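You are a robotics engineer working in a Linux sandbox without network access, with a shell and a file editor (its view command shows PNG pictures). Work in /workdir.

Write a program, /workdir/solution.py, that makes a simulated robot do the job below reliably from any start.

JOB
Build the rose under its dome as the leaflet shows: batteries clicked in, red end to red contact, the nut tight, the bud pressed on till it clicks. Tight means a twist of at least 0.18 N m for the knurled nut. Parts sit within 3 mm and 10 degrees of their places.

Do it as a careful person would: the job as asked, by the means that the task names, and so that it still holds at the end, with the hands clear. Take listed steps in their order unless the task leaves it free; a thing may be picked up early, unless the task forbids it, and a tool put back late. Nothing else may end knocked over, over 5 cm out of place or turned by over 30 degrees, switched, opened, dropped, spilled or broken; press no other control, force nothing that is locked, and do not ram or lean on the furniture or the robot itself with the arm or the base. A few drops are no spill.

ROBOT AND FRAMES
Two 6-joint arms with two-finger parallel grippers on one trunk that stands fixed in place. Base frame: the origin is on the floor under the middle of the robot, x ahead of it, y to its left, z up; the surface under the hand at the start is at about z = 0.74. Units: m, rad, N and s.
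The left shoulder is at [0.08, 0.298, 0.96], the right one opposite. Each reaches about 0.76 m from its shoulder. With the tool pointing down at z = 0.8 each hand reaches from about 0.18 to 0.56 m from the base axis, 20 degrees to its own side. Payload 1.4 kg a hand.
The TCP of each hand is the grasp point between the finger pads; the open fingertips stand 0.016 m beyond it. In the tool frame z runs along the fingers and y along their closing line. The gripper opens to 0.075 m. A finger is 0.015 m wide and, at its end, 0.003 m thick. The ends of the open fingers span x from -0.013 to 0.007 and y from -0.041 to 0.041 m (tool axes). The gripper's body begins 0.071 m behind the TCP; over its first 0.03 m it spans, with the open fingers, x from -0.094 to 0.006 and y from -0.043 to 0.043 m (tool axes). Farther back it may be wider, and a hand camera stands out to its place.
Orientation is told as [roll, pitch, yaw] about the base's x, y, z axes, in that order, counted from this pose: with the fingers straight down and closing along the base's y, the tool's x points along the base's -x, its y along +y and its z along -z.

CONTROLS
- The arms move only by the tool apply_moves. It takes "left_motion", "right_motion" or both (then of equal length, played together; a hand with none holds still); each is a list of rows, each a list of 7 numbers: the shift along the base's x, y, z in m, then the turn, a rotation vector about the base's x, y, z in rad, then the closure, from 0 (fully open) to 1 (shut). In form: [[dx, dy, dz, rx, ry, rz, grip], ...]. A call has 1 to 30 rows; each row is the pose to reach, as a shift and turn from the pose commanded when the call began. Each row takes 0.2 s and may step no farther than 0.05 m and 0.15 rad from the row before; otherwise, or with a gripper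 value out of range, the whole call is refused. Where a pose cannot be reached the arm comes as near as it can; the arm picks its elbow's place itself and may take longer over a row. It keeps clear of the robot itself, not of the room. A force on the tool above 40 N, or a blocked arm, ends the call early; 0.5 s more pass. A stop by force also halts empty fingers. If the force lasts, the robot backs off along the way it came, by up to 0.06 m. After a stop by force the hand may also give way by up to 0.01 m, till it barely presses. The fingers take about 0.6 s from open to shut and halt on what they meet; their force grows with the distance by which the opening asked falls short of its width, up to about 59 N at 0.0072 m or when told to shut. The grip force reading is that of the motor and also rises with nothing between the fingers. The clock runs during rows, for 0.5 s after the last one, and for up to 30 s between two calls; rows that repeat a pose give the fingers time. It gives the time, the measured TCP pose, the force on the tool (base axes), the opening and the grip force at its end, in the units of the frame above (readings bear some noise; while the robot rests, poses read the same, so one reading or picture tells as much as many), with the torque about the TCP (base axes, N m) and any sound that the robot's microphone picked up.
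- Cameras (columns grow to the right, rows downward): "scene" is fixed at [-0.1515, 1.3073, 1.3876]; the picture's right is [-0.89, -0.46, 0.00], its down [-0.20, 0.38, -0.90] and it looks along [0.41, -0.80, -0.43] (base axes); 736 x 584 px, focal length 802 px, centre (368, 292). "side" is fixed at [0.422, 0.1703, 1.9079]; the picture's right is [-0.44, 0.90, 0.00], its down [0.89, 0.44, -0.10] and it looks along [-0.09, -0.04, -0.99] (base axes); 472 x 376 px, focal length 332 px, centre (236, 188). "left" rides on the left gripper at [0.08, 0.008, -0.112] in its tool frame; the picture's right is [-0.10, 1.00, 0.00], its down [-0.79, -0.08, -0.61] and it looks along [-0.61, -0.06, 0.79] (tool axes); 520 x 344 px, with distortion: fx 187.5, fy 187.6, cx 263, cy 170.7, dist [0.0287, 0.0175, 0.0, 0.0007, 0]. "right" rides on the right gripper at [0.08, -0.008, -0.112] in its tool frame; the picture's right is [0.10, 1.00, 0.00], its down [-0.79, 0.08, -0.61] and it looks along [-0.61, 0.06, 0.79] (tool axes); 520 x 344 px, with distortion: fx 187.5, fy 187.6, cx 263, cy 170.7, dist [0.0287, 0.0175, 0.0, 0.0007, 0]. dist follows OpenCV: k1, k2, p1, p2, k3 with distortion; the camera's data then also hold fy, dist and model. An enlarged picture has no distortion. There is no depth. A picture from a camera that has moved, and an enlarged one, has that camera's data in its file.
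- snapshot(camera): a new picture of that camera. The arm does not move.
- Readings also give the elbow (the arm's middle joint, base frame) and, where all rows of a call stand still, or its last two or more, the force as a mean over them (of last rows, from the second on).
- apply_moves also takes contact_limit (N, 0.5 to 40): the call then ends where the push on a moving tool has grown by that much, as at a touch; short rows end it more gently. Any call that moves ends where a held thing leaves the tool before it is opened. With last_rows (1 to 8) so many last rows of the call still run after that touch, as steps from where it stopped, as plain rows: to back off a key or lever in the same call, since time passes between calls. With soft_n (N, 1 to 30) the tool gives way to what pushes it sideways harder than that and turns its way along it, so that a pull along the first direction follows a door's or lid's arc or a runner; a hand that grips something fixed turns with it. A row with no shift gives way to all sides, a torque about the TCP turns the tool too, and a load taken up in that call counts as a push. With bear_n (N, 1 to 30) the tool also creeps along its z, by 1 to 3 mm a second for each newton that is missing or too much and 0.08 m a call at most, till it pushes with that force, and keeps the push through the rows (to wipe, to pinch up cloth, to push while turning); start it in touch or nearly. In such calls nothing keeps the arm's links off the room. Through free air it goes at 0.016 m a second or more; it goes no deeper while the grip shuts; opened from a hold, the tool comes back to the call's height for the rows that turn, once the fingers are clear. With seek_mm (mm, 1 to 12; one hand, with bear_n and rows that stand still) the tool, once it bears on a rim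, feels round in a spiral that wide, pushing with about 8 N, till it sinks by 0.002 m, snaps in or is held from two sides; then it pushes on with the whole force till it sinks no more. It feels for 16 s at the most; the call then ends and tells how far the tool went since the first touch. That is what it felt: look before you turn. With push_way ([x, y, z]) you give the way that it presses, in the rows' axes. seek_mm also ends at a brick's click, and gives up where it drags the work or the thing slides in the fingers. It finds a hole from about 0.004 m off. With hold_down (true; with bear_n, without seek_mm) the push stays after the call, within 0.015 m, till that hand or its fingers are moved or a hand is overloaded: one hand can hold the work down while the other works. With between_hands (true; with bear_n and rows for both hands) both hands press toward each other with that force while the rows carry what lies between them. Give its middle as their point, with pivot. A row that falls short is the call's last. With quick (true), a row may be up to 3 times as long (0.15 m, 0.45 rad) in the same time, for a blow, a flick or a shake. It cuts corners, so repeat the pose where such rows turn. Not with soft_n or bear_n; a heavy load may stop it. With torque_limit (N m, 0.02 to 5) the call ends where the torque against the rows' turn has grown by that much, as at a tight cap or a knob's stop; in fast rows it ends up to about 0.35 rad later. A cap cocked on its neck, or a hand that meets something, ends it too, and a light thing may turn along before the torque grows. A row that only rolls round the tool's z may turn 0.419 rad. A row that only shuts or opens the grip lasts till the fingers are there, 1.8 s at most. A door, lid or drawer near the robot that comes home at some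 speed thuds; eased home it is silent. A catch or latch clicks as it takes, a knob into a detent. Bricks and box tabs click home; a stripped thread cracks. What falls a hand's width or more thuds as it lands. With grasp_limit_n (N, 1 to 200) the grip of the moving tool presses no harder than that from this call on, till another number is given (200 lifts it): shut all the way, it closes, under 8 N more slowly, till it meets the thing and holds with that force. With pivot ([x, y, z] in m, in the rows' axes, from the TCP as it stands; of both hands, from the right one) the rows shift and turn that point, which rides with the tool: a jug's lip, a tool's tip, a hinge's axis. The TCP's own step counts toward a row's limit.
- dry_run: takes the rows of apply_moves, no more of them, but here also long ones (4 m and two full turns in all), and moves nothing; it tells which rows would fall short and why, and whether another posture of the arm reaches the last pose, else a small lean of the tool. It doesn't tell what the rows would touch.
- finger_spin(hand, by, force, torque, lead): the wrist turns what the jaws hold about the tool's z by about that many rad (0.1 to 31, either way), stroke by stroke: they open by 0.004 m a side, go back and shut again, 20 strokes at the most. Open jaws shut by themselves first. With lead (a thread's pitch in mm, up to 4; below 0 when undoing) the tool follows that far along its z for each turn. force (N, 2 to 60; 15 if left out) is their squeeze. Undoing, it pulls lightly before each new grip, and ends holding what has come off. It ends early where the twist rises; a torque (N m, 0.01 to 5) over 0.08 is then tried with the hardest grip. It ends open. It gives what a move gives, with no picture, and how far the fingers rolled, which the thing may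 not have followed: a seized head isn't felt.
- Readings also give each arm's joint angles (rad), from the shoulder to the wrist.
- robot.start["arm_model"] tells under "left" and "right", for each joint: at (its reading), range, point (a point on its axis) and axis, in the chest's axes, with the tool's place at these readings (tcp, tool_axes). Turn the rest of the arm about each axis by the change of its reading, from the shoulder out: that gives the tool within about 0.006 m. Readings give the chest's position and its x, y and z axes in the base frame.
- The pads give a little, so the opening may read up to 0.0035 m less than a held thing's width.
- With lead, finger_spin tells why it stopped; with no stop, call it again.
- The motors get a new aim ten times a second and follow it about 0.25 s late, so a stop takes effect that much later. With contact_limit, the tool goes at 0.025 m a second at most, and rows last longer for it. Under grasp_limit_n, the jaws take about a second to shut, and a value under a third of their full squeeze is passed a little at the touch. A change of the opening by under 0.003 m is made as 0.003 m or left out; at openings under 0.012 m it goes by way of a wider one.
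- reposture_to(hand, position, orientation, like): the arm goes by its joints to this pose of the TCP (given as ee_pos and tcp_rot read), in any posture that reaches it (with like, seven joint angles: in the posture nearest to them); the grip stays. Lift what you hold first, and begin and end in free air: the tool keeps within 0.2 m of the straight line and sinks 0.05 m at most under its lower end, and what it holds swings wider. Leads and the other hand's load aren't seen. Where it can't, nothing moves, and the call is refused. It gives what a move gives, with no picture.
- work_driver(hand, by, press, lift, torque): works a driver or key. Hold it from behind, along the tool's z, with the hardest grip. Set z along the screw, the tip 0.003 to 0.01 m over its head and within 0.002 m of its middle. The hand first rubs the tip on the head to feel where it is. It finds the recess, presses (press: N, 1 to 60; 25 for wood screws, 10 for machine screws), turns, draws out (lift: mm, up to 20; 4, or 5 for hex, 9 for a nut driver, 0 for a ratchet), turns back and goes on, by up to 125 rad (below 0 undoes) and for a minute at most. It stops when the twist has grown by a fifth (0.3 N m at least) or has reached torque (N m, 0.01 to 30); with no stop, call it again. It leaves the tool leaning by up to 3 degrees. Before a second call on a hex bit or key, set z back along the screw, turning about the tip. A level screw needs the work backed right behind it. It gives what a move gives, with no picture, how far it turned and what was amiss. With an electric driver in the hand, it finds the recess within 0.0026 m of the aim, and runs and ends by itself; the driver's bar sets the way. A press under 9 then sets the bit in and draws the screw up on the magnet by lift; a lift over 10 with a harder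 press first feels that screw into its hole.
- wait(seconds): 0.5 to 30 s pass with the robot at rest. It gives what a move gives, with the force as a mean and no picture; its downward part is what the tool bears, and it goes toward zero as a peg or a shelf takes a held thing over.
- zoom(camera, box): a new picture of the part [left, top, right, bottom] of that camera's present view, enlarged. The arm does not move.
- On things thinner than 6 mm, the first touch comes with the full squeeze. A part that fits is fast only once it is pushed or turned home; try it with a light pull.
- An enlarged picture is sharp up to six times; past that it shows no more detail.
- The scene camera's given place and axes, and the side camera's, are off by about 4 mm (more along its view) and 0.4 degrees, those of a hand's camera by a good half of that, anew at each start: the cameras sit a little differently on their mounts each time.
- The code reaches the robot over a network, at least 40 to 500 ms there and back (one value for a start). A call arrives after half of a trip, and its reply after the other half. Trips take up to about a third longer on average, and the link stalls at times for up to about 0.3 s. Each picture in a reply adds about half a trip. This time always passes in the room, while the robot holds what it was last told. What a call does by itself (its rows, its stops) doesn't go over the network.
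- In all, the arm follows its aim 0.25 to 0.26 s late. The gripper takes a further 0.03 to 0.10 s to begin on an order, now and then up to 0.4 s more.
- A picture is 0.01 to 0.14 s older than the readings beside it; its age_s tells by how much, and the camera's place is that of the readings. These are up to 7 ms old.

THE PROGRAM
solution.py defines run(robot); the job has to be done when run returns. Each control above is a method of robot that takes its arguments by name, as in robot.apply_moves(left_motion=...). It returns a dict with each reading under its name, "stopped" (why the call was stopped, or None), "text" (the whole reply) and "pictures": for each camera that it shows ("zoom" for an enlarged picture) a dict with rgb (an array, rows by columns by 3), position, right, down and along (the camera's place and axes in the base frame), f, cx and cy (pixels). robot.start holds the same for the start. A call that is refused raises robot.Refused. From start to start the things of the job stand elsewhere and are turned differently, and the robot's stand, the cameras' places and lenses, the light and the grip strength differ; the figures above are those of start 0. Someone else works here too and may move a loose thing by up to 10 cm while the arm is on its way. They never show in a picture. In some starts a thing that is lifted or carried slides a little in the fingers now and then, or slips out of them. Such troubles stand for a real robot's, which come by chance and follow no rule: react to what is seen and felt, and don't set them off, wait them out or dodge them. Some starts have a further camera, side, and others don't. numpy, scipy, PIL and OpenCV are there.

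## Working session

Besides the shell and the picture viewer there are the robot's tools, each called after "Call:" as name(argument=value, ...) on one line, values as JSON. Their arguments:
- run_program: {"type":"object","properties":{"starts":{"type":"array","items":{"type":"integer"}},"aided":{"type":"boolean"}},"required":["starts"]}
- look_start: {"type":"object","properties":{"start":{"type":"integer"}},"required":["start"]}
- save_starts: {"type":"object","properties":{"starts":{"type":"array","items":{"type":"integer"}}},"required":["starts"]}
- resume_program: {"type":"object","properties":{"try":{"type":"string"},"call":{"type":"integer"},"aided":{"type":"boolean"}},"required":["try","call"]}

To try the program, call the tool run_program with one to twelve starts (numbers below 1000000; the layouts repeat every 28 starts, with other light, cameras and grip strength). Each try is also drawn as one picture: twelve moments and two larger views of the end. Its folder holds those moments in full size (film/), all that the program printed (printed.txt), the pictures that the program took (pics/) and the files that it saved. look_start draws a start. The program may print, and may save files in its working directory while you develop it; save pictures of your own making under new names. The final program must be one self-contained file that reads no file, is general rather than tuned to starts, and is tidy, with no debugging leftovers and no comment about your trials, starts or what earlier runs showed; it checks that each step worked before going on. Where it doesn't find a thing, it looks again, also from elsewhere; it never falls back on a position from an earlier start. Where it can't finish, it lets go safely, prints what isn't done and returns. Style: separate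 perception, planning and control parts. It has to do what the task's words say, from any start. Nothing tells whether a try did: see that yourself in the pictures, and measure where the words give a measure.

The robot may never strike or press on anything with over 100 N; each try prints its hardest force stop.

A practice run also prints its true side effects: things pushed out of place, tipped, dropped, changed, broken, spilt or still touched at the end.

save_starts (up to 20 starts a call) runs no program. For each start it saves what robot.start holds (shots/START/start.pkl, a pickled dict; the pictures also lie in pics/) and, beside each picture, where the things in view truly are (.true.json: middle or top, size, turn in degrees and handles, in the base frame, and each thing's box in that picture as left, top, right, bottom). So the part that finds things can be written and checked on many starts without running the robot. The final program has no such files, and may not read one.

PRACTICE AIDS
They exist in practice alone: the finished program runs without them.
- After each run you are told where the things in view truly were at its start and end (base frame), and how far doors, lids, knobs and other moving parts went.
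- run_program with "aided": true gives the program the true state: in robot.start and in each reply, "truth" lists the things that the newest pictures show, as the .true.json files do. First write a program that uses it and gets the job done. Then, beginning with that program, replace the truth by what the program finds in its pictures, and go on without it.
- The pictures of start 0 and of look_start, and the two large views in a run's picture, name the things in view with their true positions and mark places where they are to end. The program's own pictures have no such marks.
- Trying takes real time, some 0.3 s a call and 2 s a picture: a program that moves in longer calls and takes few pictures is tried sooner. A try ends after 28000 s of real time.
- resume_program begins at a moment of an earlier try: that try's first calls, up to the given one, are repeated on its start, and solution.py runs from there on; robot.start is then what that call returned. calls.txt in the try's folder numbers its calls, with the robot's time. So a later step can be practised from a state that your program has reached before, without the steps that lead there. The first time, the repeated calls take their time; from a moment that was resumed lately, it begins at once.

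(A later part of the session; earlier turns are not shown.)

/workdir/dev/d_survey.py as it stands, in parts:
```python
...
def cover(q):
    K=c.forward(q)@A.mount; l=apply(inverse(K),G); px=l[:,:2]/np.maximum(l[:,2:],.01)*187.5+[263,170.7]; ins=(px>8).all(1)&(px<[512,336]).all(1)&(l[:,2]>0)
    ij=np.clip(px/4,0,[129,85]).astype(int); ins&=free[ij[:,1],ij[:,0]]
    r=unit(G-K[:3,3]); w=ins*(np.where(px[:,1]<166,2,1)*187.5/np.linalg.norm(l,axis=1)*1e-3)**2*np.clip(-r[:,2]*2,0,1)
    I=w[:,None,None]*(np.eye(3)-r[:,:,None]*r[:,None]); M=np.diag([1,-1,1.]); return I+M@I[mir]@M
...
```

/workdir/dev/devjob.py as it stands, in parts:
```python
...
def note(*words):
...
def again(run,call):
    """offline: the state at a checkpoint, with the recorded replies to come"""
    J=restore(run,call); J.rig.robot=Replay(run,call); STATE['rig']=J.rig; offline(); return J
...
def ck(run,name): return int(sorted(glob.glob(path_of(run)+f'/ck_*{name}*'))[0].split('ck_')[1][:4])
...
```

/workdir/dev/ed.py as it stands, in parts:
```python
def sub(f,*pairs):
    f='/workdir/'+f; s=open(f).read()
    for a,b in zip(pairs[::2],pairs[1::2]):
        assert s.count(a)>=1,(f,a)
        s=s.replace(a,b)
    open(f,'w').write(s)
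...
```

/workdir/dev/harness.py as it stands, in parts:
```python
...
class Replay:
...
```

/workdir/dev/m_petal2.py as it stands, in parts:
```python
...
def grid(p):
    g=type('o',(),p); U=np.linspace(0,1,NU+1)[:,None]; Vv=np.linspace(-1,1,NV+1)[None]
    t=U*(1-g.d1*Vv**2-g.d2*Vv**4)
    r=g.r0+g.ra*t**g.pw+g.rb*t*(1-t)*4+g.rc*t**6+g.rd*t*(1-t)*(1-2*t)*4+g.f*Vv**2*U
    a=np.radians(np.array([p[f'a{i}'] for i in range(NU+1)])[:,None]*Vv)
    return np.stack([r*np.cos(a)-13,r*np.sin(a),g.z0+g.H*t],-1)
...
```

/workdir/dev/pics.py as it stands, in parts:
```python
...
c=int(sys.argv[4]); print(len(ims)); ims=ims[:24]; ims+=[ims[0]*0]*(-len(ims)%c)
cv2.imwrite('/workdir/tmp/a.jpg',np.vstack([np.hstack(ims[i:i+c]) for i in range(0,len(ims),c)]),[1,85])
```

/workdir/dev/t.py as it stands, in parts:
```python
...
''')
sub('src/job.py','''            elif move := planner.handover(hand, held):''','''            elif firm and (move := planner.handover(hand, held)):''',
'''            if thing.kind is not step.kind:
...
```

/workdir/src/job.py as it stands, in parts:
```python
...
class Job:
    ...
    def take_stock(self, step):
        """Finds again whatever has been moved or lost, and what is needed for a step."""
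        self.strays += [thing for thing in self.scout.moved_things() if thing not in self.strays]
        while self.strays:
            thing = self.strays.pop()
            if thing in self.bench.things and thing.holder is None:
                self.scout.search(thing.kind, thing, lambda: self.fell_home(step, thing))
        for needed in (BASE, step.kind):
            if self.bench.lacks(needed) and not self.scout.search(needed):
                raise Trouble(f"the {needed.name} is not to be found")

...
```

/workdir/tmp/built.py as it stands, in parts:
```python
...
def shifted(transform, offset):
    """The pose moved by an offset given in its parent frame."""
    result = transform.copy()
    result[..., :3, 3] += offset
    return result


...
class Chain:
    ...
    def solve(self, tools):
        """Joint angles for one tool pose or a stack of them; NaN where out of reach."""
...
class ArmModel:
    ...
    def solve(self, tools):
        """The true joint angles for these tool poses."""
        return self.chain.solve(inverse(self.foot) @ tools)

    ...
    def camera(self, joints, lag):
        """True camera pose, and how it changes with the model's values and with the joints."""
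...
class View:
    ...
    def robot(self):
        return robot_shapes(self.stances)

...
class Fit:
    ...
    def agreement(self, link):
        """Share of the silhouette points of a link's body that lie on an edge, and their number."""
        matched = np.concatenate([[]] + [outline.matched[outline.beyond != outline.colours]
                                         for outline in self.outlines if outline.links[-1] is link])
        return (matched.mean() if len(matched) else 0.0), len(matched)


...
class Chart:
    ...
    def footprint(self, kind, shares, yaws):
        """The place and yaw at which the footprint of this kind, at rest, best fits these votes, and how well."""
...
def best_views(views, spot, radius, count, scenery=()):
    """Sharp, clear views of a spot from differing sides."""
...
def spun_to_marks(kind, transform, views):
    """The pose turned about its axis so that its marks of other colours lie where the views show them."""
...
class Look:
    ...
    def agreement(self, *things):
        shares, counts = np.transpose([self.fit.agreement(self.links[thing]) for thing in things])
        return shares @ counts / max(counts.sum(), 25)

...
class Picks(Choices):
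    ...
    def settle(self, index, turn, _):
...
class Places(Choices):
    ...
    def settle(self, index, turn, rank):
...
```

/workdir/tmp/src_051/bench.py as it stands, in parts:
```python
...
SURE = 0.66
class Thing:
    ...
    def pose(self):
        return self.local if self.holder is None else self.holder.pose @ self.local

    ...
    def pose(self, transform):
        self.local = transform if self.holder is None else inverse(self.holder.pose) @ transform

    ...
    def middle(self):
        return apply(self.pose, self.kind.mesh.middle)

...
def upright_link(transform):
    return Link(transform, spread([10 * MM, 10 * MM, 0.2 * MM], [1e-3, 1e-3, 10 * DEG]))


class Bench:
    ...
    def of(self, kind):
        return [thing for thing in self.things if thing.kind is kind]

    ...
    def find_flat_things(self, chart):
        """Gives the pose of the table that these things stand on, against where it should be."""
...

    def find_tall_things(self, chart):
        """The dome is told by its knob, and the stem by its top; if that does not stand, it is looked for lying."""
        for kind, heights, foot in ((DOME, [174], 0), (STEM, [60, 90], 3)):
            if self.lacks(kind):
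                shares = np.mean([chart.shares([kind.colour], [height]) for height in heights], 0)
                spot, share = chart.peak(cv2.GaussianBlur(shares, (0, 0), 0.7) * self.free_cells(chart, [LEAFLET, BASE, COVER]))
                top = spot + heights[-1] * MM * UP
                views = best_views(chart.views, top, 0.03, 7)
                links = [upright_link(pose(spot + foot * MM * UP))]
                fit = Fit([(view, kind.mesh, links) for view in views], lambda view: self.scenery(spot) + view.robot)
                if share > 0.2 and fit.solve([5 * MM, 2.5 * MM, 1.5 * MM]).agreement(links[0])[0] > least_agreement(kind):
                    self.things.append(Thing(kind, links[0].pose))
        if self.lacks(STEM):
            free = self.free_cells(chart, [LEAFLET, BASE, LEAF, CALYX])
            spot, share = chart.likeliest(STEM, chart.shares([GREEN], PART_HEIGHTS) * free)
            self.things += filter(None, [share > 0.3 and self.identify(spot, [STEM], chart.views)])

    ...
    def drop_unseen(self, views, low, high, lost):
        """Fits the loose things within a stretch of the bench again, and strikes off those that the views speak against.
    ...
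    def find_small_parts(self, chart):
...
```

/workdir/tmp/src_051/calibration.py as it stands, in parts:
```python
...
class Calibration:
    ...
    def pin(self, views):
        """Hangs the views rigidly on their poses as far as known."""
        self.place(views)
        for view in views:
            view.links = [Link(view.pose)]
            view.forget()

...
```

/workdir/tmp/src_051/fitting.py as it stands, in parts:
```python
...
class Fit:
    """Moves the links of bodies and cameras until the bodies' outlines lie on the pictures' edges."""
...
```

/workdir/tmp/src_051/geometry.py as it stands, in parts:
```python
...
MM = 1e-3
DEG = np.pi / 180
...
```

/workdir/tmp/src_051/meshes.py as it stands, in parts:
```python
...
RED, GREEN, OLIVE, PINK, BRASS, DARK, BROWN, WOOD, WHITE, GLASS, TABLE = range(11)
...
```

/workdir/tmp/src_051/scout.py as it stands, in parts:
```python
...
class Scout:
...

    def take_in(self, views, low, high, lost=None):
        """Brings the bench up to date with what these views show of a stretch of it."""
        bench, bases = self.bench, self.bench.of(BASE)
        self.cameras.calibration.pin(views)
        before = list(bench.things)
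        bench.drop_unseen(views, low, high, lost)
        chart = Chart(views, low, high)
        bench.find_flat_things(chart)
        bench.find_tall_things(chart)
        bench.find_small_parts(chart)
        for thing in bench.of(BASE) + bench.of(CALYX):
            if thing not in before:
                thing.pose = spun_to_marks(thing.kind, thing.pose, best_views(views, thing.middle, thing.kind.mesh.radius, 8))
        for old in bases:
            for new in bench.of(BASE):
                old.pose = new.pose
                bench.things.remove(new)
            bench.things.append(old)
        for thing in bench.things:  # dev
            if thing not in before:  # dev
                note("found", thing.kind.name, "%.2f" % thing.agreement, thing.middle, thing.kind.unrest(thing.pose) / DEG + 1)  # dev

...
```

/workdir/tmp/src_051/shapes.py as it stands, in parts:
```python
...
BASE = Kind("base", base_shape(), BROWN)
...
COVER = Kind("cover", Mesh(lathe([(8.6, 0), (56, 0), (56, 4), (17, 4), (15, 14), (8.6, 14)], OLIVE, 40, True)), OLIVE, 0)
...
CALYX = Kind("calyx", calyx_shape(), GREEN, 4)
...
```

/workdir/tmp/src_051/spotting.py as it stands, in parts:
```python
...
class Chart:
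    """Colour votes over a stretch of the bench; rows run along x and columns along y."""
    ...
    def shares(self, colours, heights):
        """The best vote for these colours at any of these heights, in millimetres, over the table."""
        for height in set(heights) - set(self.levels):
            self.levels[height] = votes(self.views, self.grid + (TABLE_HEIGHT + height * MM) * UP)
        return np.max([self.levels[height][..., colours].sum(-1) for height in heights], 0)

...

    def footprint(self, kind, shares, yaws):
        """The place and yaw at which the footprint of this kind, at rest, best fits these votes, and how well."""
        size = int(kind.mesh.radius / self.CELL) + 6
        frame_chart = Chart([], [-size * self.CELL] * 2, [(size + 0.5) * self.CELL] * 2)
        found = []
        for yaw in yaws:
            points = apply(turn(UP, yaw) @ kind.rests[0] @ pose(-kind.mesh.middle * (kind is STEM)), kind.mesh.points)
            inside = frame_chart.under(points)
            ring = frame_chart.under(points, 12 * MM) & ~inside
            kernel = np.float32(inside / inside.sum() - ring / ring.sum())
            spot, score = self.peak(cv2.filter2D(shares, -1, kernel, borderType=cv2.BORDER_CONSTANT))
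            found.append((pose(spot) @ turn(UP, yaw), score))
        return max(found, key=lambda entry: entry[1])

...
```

View /workdir/runs/054_start193/film.png

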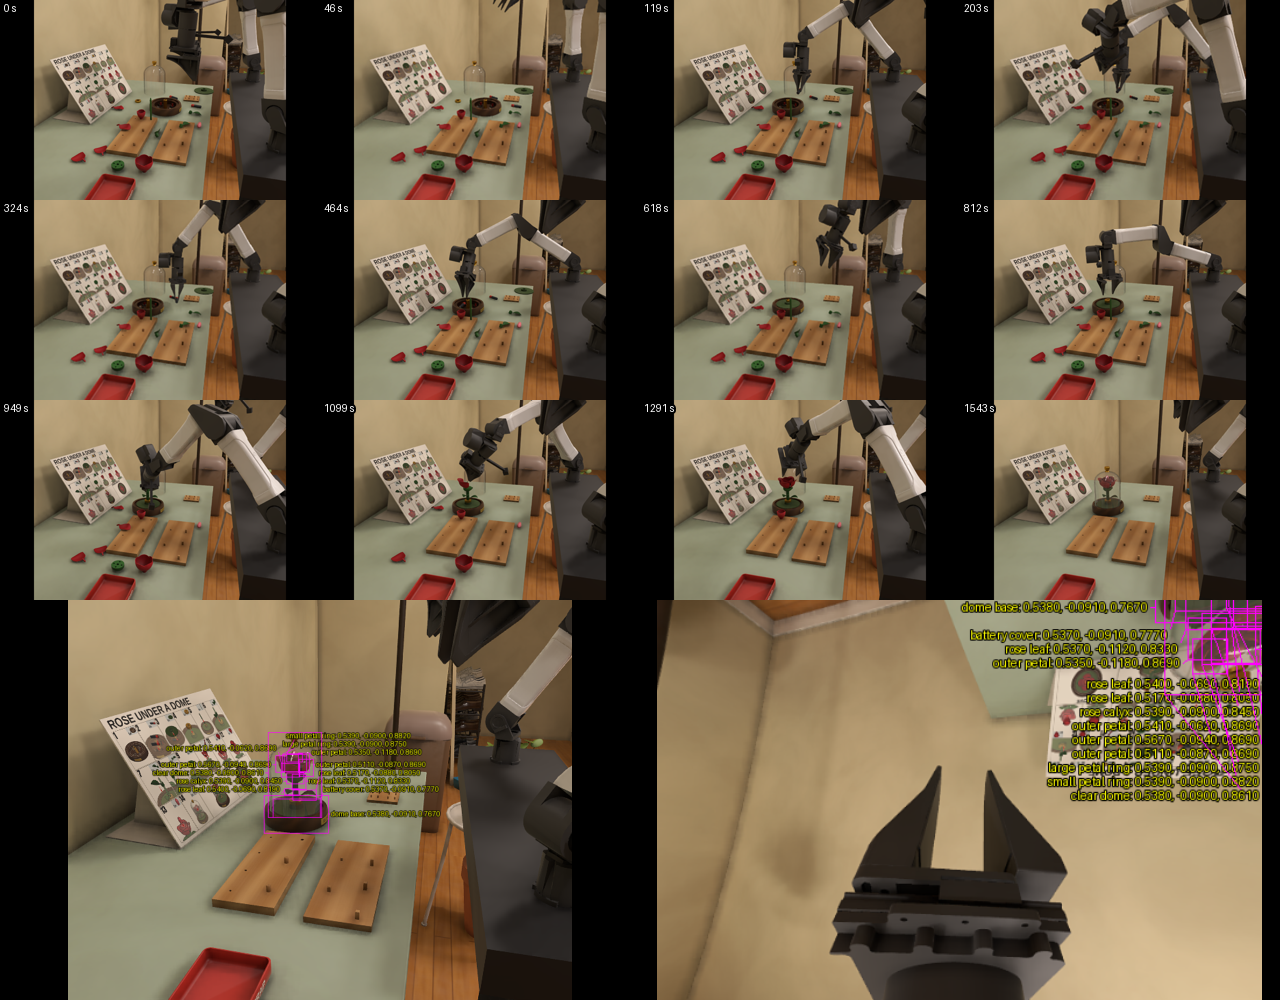

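```bash
cd /workdir; sed -n '/^class Chart/,/^def /p' src/spotting.py; sed -n '/^def votes/,/^def /p;/^def best_views/,/^def /p' src/spotting.py; cat > dev/t32.py <<'EOF'
from devjob import *
import spotting, scout
run='054_start193'; J=again(run,ck(run,'start'))
class Stop(BaseException): pass
plain=Chart.footprint; out=[]
def fp(s,kind,shares,yaws):
    r=plain(s,kind,shares,yaws)
    if kind is BASE:
        n=J.rig.robot.n; print(n,'footprint',r[0][:2,3].round(3),round(r[1],2),[v.camera[:2] for v in s.views][:12],flush=True)
        raw=s.shares([BROWN,DARK,BRASS],[22]); m=(abs(s.grid[...,0]-.52)<.15)&(abs(s.grid[...,1]+.1)<.15); i,j=np.where(m)
        cut=lambda a:cv2.resize(np.uint8(255*a[i.min():i.max(),j.min():j.max()]),(300,300),interpolation=cv2.INTER_NEAREST)
        out.append(np.vstack([cut(raw),cut(shares)]))
        pickle.dump((J.bench,s.views,s.grid[0,0],s.grid[-1,-1]),open(f'/workdir/tmp/base_{n}.pkl','wb')) if 0 else 0
        if n>300: raise Stop
    return r
Chart.footprint=fp
try: J.run()
except Stop: pass
cv2.imwrite('/workdir/tmp/a.jpg',np.hstack(out))
EOF
cd dev; OMP_NUM_THREADS=1 timeout 400 python3 t32.py | tail -20
```

```text
class Chart:
    """Colour votes over a stretch of the bench; rows run along x and columns along y."""

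    CELL = 4 * MM

    def __init__(self, views, low, high):
        self.views, self.low, self.levels = views, np.array(low), {}
        self.grid = np.stack(np.meshgrid(*[np.arange(a, b, self.CELL) for a, b in zip(low, high)], [0], indexing="ij"),
                             -1)[:, :, 0]

    def shares(self, colours, heights):
        """The best vote for these colours at any of these heights, in millimetres, over the table."""
        for height in set(heights) - set(self.levels):
            self.levels[height] = votes(self.views, self.grid + (TABLE_HEIGHT + height * MM) * UP)
        return np.max([self.levels[height][..., colours].sum(-1) for height in heights], 0)

    def under(self, points, margin=0):
        """Which cells lie within the hull of these points, seen from above."""
        hull = cv2.convexHull(np.round((points[:, :2] - self.low)[:, ::-1] / self.CELL * 16).astype(np.int32))
        mask = cv2.fillConvexPoly(np.zeros(self.grid.shape[:2], np.uint8), hull, 1, shift=4)
        return cv2.dilate(mask, np.ones((2 * int(round(margin / self.CELL)) + 1,) * 2, np.uint8)) > 0

    def peak(self, shares):
        cell = np.unravel_index(shares.argmax(), shares.shape)
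        return self.grid[cell] + TABLE_HEIGHT * UP, shares[cell]

    def footprint(self, kind, shares, yaws):
        """The place and yaw at which the footprint of this kind, at rest, best fits these votes, and how well."""
        size = int(kind.mesh.radius / self.CELL) + 6
        frame_chart = Chart([], [-size * self.CELL] * 2, [(size + 0.5) * self.CELL] * 2)
        found = []
        for yaw in yaws:
            points = apply(turn(UP, yaw) @ kind.rests[0] @ pose(-kind.mesh.middle * (kind is STEM)), kind.mesh.points)
            inside = frame_chart.under(points)
            ring = frame_chart.under(points, 12 * MM) & ~inside
            kernel = np.float32(inside / inside.sum() - ring / ring.sum())
            spot, score = self.peak(cv2.filter2D(shares, -1, kernel, borderType=cv2.BORDER_CONSTANT))
            found.append((pose(spot) @ turn(UP, yaw), score))
        return max(found, key=lambda entry: entry[1])

    def likeliest(self, kind, shares):
        """Where these votes put the middle of a part, and how surely."""
        if kind not in (STEM, COVER):
            return self.peak(cv2.GaussianBlur(shares, (0, 0), 1))
        transform, score = self.footprint(kind, shares, np.arange(0, 180, 5 if kind is STEM else 180) * DEG)
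        return transform[:3, 3], 2 * score


def meets(view, points, scenery, depth=15 * MM):
def votes(views, points):
    """For each point, the share of the views that see each colour there."""
    flat = points.reshape(-1, 3)
    totals, weights = np.zeros((len(flat), TABLE + 1), np.float32), np.zeros(len(flat), np.float32)
    for view in views:
        local = apply(inverse(view.pose), flat)
        pixels = view.pixels(local)
        seen = np.flatnonzero(view.inside(pixels) & (local[:, 2] > 0.05))
        columns, rows = np.round(pixels[seen]).astype(int).T
        sharpness = np.minimum(view.focal * MM / np.linalg.norm(local[seen], axis=1), 1)
        weight = sharpness ** 2 * ~view.hidden[rows, columns]
        totals[seen] += view.palette(view.pyramid[0][rows, columns]) * weight[:, None]
        weights[seen] += weight
    return (totals / (weights[:, None] + 0.3)).reshape(*points.shape[:-1], -1)


class Chart:
    """Colour votes over a stretch of the bench; rows run along x and columns along y."""

    CELL = 4 * MM

    def __init__(self, views, low, high):
        self.views, self.low, self.levels = views, np.array(low), {}
        self.grid = np.stack(np.meshgrid(*[np.arange(a, b, self.CELL) for a, b in zip(low, high)], [0], indexing="ij"),
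                             -1)[:, :, 0]

    def shares(self, colours, heights):
        """The best vote for these colours at any of these heights, in millimetres, over the table."""
        for height in set(heights) - set(self.levels):
            self.levels[height] = votes(self.views, self.grid + (TABLE_HEIGHT + height * MM) * UP)
        return np.max([self.levels[height][..., colours].sum(-1) for height in heights], 0)

    def under(self, points, margin=0):
        """Which cells lie within the hull of these points, seen from above."""
        hull = cv2.convexHull(np.round((points[:, :2] - self.low)[:, ::-1] / self.CELL * 16).astype(np.int32))
        mask = cv2.fillConvexPoly(np.zeros(self.grid.shape[:2], np.uint8), hull, 1, shift=4)
        return cv2.dilate(mask, np.ones((2 * int(round(margin / self.CELL)) + 1,) * 2, np.uint8)) > 0

    def peak(self, shares):
        cell = np.unravel_index(shares.argmax(), shares.shape)
        return self.grid[cell] + TABLE_HEIGHT * UP, shares[cell]

    def footprint(self, kind, shares, yaws):
        """The place and yaw at which the footprint of this kind, at rest, best fits these votes, and how well."""
        size = int(kind.mesh.radius / self.CELL) + 6
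        frame_chart = Chart([], [-size * self.CELL] * 2, [(size + 0.5) * self.CELL] * 2)
        found = []
        for yaw in yaws:
            points = apply(turn(UP, yaw) @ kind.rests[0] @ pose(-kind.mesh.middle * (kind is STEM)), kind.mesh.points)
            inside = frame_chart.under(points)
            ring = frame_chart.under(points, 12 * MM) & ~inside
            kernel = np.float32(inside / inside.sum() - ring / ring.sum())
            spot, score = self.peak(cv2.filter2D(shares, -1, kernel, borderType=cv2.BORDER_CONSTANT))
            found.append((pose(spot) @ turn(UP, yaw), score))
        return max(found, key=lambda entry: entry[1])

    def likeliest(self, kind, shares):
        """Where these votes put the middle of a part, and how surely."""
        if kind not in (STEM, COVER):
            return self.peak(cv2.GaussianBlur(shares, (0, 0), 1))
        transform, score = self.footprint(kind, shares, np.arange(0, 180, 5 if kind is STEM else 180) * DEG)
        return transform[:3, 3], 2 * score


def meets(view, points, scenery, depth=15 * MM):
def best_views(views, spot, radius, count, scenery=()):
    """Sharp, clear views of a spot from differing sides."""
    marks = spot + radius * np.array([X_AXIS, -X_AXIS, Y_AXIS, -Y_AXIS, UP / 2, UP * 0]) * 0.7
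    ways = np.array([view.pose[:3, 3] - spot for view in views])
    worth = np.zeros(len(views))
    for index, view in enumerate(views):
        clear = view.shows(marks)
        if clear.any():
            clear &= ~meets(view, marks, scenery)[0]
            worth[index] = min(view.focal * MM / np.linalg.norm(ways[index]), 2) * clear.mean() ** 3
    ways = unit(ways)
    worth *= np.clip(ways[:, 2] * 2, 0.3, 1)
    chosen = []
    while len(chosen) < count and worth.max() > 0.05:
        chosen.append(worth.argmax())
        worth *= 1 - np.exp((ways @ ways[chosen[-1]] - 1) / 0.1)
    return [views[index] for index in chosen]


@lru_cache
def attitudes(kind):
back battery: the base is not where it was
180 footprint [ 0.544 -0.124] 0.47 ['le', 'le', 'le', 'le', 'le', 'le', 'le', 'le', 'le', 'le', 'le', 'le']
237 footprint [ 0.544 -0.124] 0.46 ['le', 'le', 'le', 'le', 'le', 'le', 'le', 'le', 'le', 'le', 'le', 'le']
255 footprint [ 0.545 -0.114] 0.45 ['le', 'le', 'le', 'sc', 'si']
back battery: the base is not where it was
290 footprint [ 0.55  -0.125] 0.45 ['le', 'le', 'le', 'sc', 'si']
back battery: the base is not where it was
308 footprint [ 0.548 -0.116] 0.44 ['le', 'le', 'le', 'sc', 'si']
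```

View /workdir/tmp/a.jpg

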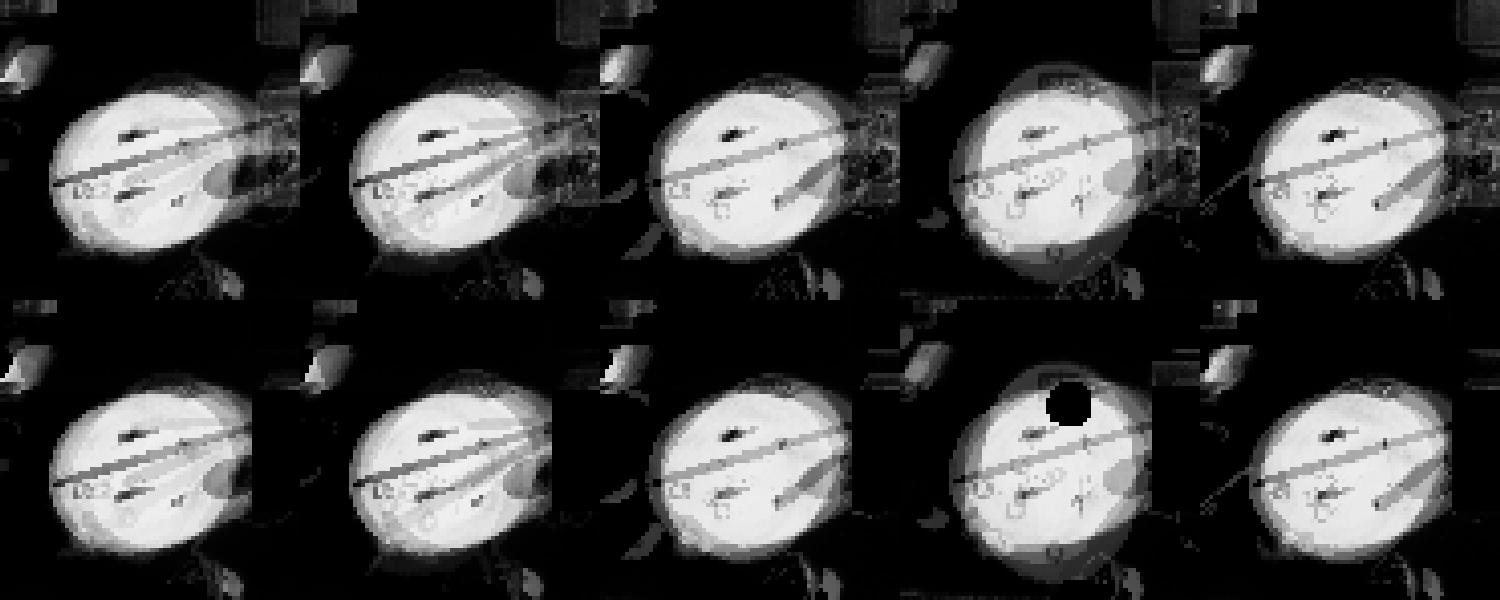

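```bash
cd /workdir; grep -n "def spun_to_marks" -A28 src/spotting.py; cat src/survey.py | sed -n 20,69p; sed -n '/^BASE/,/^$/p' src/shapes.py | head -30
```

```text
261:def spun_to_marks(kind, transform, views):
262-    """The pose turned about its axis so that its marks of other colours lie where the views show them."""
263-    points, faces = kind.mesh.scatter(2 * MM)
264-    colours = kind.mesh.colours[faces]
265-    marked = (colours != kind.colour) & (kind.mesh.normals[faces, 2] > -0.5)
266-    poses = np.array([transform @ turn(UP, spin) for spin in np.arange(0, 2 * np.pi / kind.symmetry, 3 * DEG)])
267-    shares = votes(views, apply(poses, points[marked]))
268-    return poses[sum(shares[:, colours[marked] == colour, colour].mean(1) for colour in set(colours[marked])).argmax()]
    """Gives the pictures for the calibration, all pictures of the bench, and those of each hand's own fingers."""
    whole, enlarged, fingers = [], [], {}
    for arm in rig.arms.values():
        arm.closure = 0.8
    for index, posture in enumerate(SURVEY_POSTURES):
        rig.follow({hand: [posture] for hand in HANDS})
        for hand in HANDS:
            rig.regain(hand)
            whole.append(cameras.take(hand))
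            enlarged += cameras.beyond_fingers(hand)
            if index == 0:
                fingers[hand] = [whole[-1], cameras.enlarge(hand, apply(rig.arms[hand].pose, [[0, 0, 0.03], [0, 0, -0.065]]))]
    rig.follow({hand: [PARKED] for hand in HANDS})
    for camera in cameras.fixed:
        whole += [cameras.take(camera)] + cameras.tiles(camera, BENCH, 2.6)
    return whole, whole + enlarged, fingers


def calibrate(cameras, whole, views, fingers):
    """Finds the arms' errors and the cameras' places; gives how many features each hand's pictures shared."""
    calibration = cameras.calibration
    cameras.balance([view for view in views if view.camera not in HANDS or view not in whole])
    for view in whole + sum(fingers.values(), []):
        view.palette = cameras.palettes[view.camera]
    for hand in HANDS:
        calibration.seat_camera(hand, fingers[hand])
    calibration.place(whole)
    for view in whole:
        calibration.add(view)
    return calibration.solve()


def first_look(rig, cameras):
    """Calibrates the robot and finds what is on the bench."""
    whole, views, fingers = survey(rig, cameras)
    calibration, bench = cameras.calibration, Bench()
    calibrate(cameras, whole, views, fingers)
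    calibration.pin(views)
    chart = Chart(views, BENCH_LOW, BENCH_HIGH)
    bench.find_table(chart)
    calibration.level(bench.find_flat_things(chart))
    calibration.pin(views)
    chart = Chart(views, BENCH_LOW, BENCH_HIGH)
    bench.find_leaflet(calibration.points, views)
    bench.find_tall_things(chart)
    bench.find_small_parts(chart)
    for thing in bench.of(BASE) + bench.of(CALYX):
        thing.pose = spun_to_marks(thing.kind, thing.pose, best_views(views, thing.middle, thing.kind.mesh.radius, 8))
    calibration.views = calibration.features = calibration.links = []
    return bench
BASE = Kind("base", base_shape(), BROWN)
BATTERY = Kind("battery", battery_shape(), RED, 0, [(90, 0)], 2)
COVER = Kind("cover", Mesh(lathe([(8.6, 0), (56, 0), (56, 4), (17, 4), (15, 14), (8.6, 14)], OLIVE, 40, True)), OLIVE, 0)
NUT = Kind("nut", Mesh(lathe([(8.4, 0), (15.5, 0), (15.5, 8.4), (14.5, 9.4), (8.4, 9.4)], BRASS, 32, True)), BRASS, 0)
STEM = Kind("stem", stem_shape(), GREEN, 4, [(90, 0)])
LEAF = Kind("leaf", leaf_shape(), GREEN, 1, [(21, 0), (23.5, 28), (23.5, -28)], 3)
CALYX = Kind("calyx", calyx_shape(), GREEN, 4)
PETAL = Kind("petal", petal_shape(), RED, 1, [(65.5, 9), (65.5, -9)], 4)
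LARGE_RING = Kind("large ring", ring_shape(5, 41.6, 25.5, 46.1, 2.95, 0.26), RED, 5)
SMALL_RING = Kind("small ring", ring_shape(3, 36.6, 17.5, 76.8, 1.45, 0.09), RED, 3)
BUD = Kind("bud", Mesh(lathe([(0, 7), (2.6, 7), (2.6, 0.8), (3.4, 0), (6.2, 0), (6.9, 6), (8.5, 14), (8.5, 25.7),
                              (4, 34), (0, 34)], PINK, 20)), PINK, 0, [(90, 0), (0, 0)])
DOME = Kind("dome", dome_shape(), BRASS, 0)
FAR_BOARD = Kind("far board", far_board_shape(), WOOD)
NEAR_BOARD = Kind("near board", near_board_shape(), WOOD)
CRADLE = Kind("cradle", cradle_shape(), WOOD, 2)
TRAY = Kind("tray", tray_shape(), RED, 2)
LEAFLET = Kind("leaflet", leaflet_shape(), WHITE)
```

```bash
cd /workdir; python3 - <<'EOF'
import sys; sys.path.insert(0,'dev')
from ed import *
cut('src/scout.py','    def take_in(','        for thing in bench.things:  # dev','''    def follow_base(self, old, views):
        """Puts the base that was known, with all that is built on it, where a base has now been found."""
        bench, new = self.bench, next(iter(self.bench.of(BASE)), None)
        base = old or new
        if new is not old:
            bench.things = [thing for thing in bench.things if thing is not new] + [base]
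        if new not in (old, None):
            base.pose = shifted(base.pose, new.middle - base.middle)
            bench.settle(base, views)
            if not any(cover.holder is base for cover in bench.of(COVER)):
                base.pose = spun_to_marks(BASE, base.pose, best_views(views, base.middle, BASE.mesh.radius, 8))
            note("base found", base.middle, "%.2f" % base.agreement, np.arctan2(base.pose[1, 0], base.pose[0, 0]) / DEG)  # dev

    def take_in(self, views, low, high, lost=None):
        """Brings the bench up to date with what these views show of a stretch of it."""
        bench, before, base = self.bench, list(self.bench.things), next(iter(self.bench.of(BASE)), None)
        self.cameras.calibration.pin(views)
        bench.drop_unseen(views, low, high, lost)
        chart = Chart(views, low, high)
        bench.find_flat_things(chart)
        self.follow_base(base, views)
        bench.find_tall_things(chart)
        bench.find_small_parts(chart)
        for calyx in bench.of(CALYX):
            if calyx not in before:
                calyx.pose = spun_to_marks(CALYX, calyx.pose, best_views(views, calyx.middle, CALYX.mesh.radius, 8))
''')
sub('src/bench.py','''    def find_tall_things(self, chart):''','''    def settle(self, thing, views):
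        """Fits an upright thing from starts all round where it was found, as views from one side smear its footprint."""
        start, tried = thing.pose, []
        shown = best_views(views, thing.middle, thing.kind.mesh.radius / 2, 7)
        for shift in sorted(itertools.product(*[np.linspace(-0.036, 0.036, 5)] * 2, [0]), key=np.linalg.norm):
            thing.pose = shifted(start, np.array(shift))
            link, scenery = upright_link(thing.pose), self.scenery(thing.middle, thing)
            fit = Fit([(view, thing.kind.mesh, [link]) for view in shown], lambda view: scenery + view.robot)
            tried.append((fit.solve([12 * MM, 9 * MM, 5 * MM, 2.5 * MM, 1.5 * MM]).agreement(link)[0], link.pose))
            print(np.round(shift, 3), round(tried[-1][0], 2), link.pose[:2, 3].round(3))  # dev
            if tried[-1][0] > SURE - 0.1:
                break
        thing.agreement, thing.pose = max(tried, key=lambda entry: entry[0])

    def find_tall_things(self, chart):''')
sub('src/job.py','''        while self.strays:
            thing = self.strays.pop()
''','''        self.strays.sort(key=lambda thing: thing.kind.mesh.radius)
        while self.strays:
            thing = self.strays.pop()
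''')
sub('src/job.py','"""Finds again whatever has been moved or lost, and what is needed for a step."""','"""Finds again whatever has been moved or lost, the largest first, and what is needed for a step."""')
EOF
cat > dev/t33.py <<'EOF'
from devjob import *
import scout,time,copy
run='054_start193'; J=again(run,ck(run,'start'))
class Stop(BaseException): pass
new=Scout.take_in
def old(self,views,low,high,lost=None):
    bench, bases = self.bench, self.bench.of(BASE)
    self.cameras.calibration.pin(views)
    before = list(bench.things)
    bench.drop_unseen(views, low, high, lost)
    chart = Chart(views, low, high)
    bench.find_flat_things(chart)
    if bench.of(BASE) and bench.of(BASE)[0] not in before:
        b=bases[0]; keep=b.local,list(bench.things); t0=time.time()
        b.local=START
        self.follow_base(b,views); print(J.rig.robot.n,b.middle.round(4),'%.2f'%b.agreement,np.arctan2(b.pose[1,0],b.pose[0,0])/DEG,'%.1fs'%(time.time()-t0),flush=True)
        b.local,bench.things=keep
        if J.rig.robot.n>300: raise Stop
    bench.find_tall_things(chart)
    bench.find_small_parts(chart)
    for thing in bench.of(BASE) + bench.of(CALYX):
        if thing not in before:
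            thing.pose = spun_to_marks(thing.kind, thing.pose, best_views(views, thing.middle, thing.kind.mesh.radius, 8))
    for o in bases:
        for n in bench.of(BASE):
            o.pose = n.pose
            bench.things.remove(n)
        bench.things.append(o)
Scout.take_in=old
START=J.bench.of(BASE)[0].local
class L(list):
    def sort(s,key): pass
J.strays=L()
try: J.run()
except Stop: pass
EOF
cd dev; OMP_NUM_THREADS=1 timeout 400 python3 t33.py | tail -20; grep -E "^\[(255|290)\] \[ ?-?0?\.0[0-9]* " ../tmp/off/notes.txt | head -50
```

```text
back battery: the base is not where it was
180 [ 0.5354 -0.0944  0.7674] 0.74 -95.62215314075263 0.6s
237 [ 0.536  -0.0958  0.767 ] 0.73 -96.02345444375835 0.4s
255 [ 0.5359 -0.095   0.7671] 0.74 -95.63553688787793 0.3s
back battery: the base is not where it was
290 [ 0.536  -0.0958  0.7668] 0.63 -95.68015209882174 0.5s
back battery: the base is not where it was
308 [ 0.5359 -0.0953  0.7671] 0.77 -95.68308666630067 0.3s
```

```bash
cd /workdir; for f in runs/05[34]_start*/notes.txt; do echo $f $(grep -E "hangs" $f | tail -1) $(grep -B1 "CHECK dome" $f | grep raw) $(grep "PLAN dome" $f | cut -d' ' -f4); done | cut -c6-; sed -n '/^def base_shape/,/^def /p;/^def dome_shape/,/^def /p' src/shapes.py
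cat > dev/t34.py <<'EOF'
from devjob import *
for f in sorted(glob.glob('/workdir/runs/054_*/replies.pkl')):
    R=Replay(f.split('/')[3],0); last={}
    for e in R.log:
        r=e[-1] if isinstance(e[-1],dict) else None
        for x in e:
            if isinstance(x,dict) and x.get('truth'):
                T=x['truth']; T=T.get('things',[]) if isinstance(T,dict) else T
                for t in T: last[t['name']]=t
    print(f.split('/')[3],{k:(v['centre'],v.get('tilt')) for k,v in last.items() if k in('dome base','clear dome','rose bud','knurled nut')})
EOF
cd dev; timeout 200 python3 t34.py
```

```text
053_start182/notes.txt [751] hangs [-0.4 -0.5 1. ] [757] raw [ 0.1 -0.5 0.6] right
053_start183/notes.txt [762] hangs [ 0.6 -0.2 0.6] [768] raw [0.3 0.2 0.6] right
053_start184/notes.txt [877] hangs [-0.5 0.4 3. ] [883] raw [-0.1 -1. 0.8] right
053_start185/notes.txt
053_start186/notes.txt [795] hangs [-0.4 1.2 1.7] [801] raw [-0.2 1. 0.5] right
053_start188/notes.txt [749] hangs [-0.2 0.5 1.5] [755] raw [1.3 0.8 0.4] right
053_start189/notes.txt [789] hangs [ 0.1 -1.1 3. ] [795] raw [-0.1 1.1 0.8] right
053_start190/notes.txt [731] hangs [-0.9 -0.8 1.5] [737] raw [-0.4 0.1 0.4] right
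054_start191/notes.txt [788] hangs [1.1 0.4 3.1] [794] raw [ 0.5 -1.3 0.5] right
054_start192/notes.txt [819] hangs [0.6 0.8 2.8] [825] raw [ 1.4 -1.1 0.9] right
054_start193/notes.txt [1010] hangs [-0.7 -0.1 1.3] [1016] raw [-0.6 0.3 0.4] right
054_start194/notes.txt [789] hangs [-0.1 0.3 1.2] [795] raw [-0.2 0.1 0.4] right
054_start197/notes.txt [783] hangs [-1.2 -0. 1.9] [789] raw [-1.2 1.8 0.5] right
054_start213/notes.txt [881] hangs [-0.2 -0.6 1.9] [887] raw [ 0.4 -1.9 0.9] right
def base_shape():
    """The label faces -y and the red contacts stand on the +x side."""
    label = [[(76 * np.sin(angle), -76 * np.cos(angle), z) for angle in np.linspace(-19.2, 19.2, 7) * DEG] for z in (8, 23.6)]
    solids = [lathe([(0, 0), (69, 0), (69, 3.3), (76, 3.3), (76, 28), (73, 36), (64.5, 36), (64.5, 30), (52, 30), (52, 10),
                     (0, 10)], BROWN, 48),
              sheet(np.array(label), 0.7, BRASS),
              lathe([(0, 10), (8, 10), (8, 53), (7, POST_TOP), (3.25, POST_TOP), (3.25, 27), (0, 27)],
                    [BRASS] * 4 + [DARK] * 2, 24, square=(4, 5))]
    for y in (-BATTERY_SIDE, BATTERY_SIDE):
        for x, colour in ((16, RED), (-16, WHITE)):
            solids.append(block((x - 2.9, y - 7.4, 10), (x + 2.9, y + 7.4, 14), DARK))
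            solids += [block((x - 2.9, y + 7.4 * way, 10), (x + 2.9, y + 10.3 * way, 21.3), DARK) for way in (1, -1)]
            solids.append(block((26.3 * np.sign(x), y - 3.8, 10), (28.1 * np.sign(x), y + 3.8, 26), colour))
    return Mesh(*solids)


def battery_shape():
def dome_shape():
    crown = [(61 * np.cos(t), 112 + 48 * np.sin(t)) for t in np.linspace(0, np.pi / 2, 8)]
    knob = [(0, 159.2), (10.8, 159.2), (6.8, 162.9), (6.8, 167), (11.8, 170), (11.8, 180), (9.3, 182), (0, 182)]
    return Mesh(lathe([(61, 0)] + crown, GLASS, 40), lathe(knob, BRASS, 24))


def far_board_shape():
054_start191 {'dome base': ([0.468, 0.01, 0.767], 0), 'clear dome': ([0.467, 0.009, 0.861], 0)}
054_start192 {'dome base': ([0.469, -0.15, 0.767], 0), 'clear dome': ([0.468, -0.152, 0.861], 0)}
054_start193 {'dome base': ([0.538, -0.091, 0.767], 0), 'clear dome': ([0.538, -0.09, 0.861], 0)}
054_start194 {'dome base': ([0.512, -0.344, 0.767], 0), 'clear dome': ([0.512, -0.344, 0.861], 0)}
054_start197 {'dome base': ([0.537, -0.24, 0.767], 0), 'clear dome': ([0.535, -0.241, 0.861], 0)}
054_start213 {'dome base': ([0.456, -0.109, 0.767], 0), 'clear dome': ([0.455, -0.11, 0.861], 0)}
```

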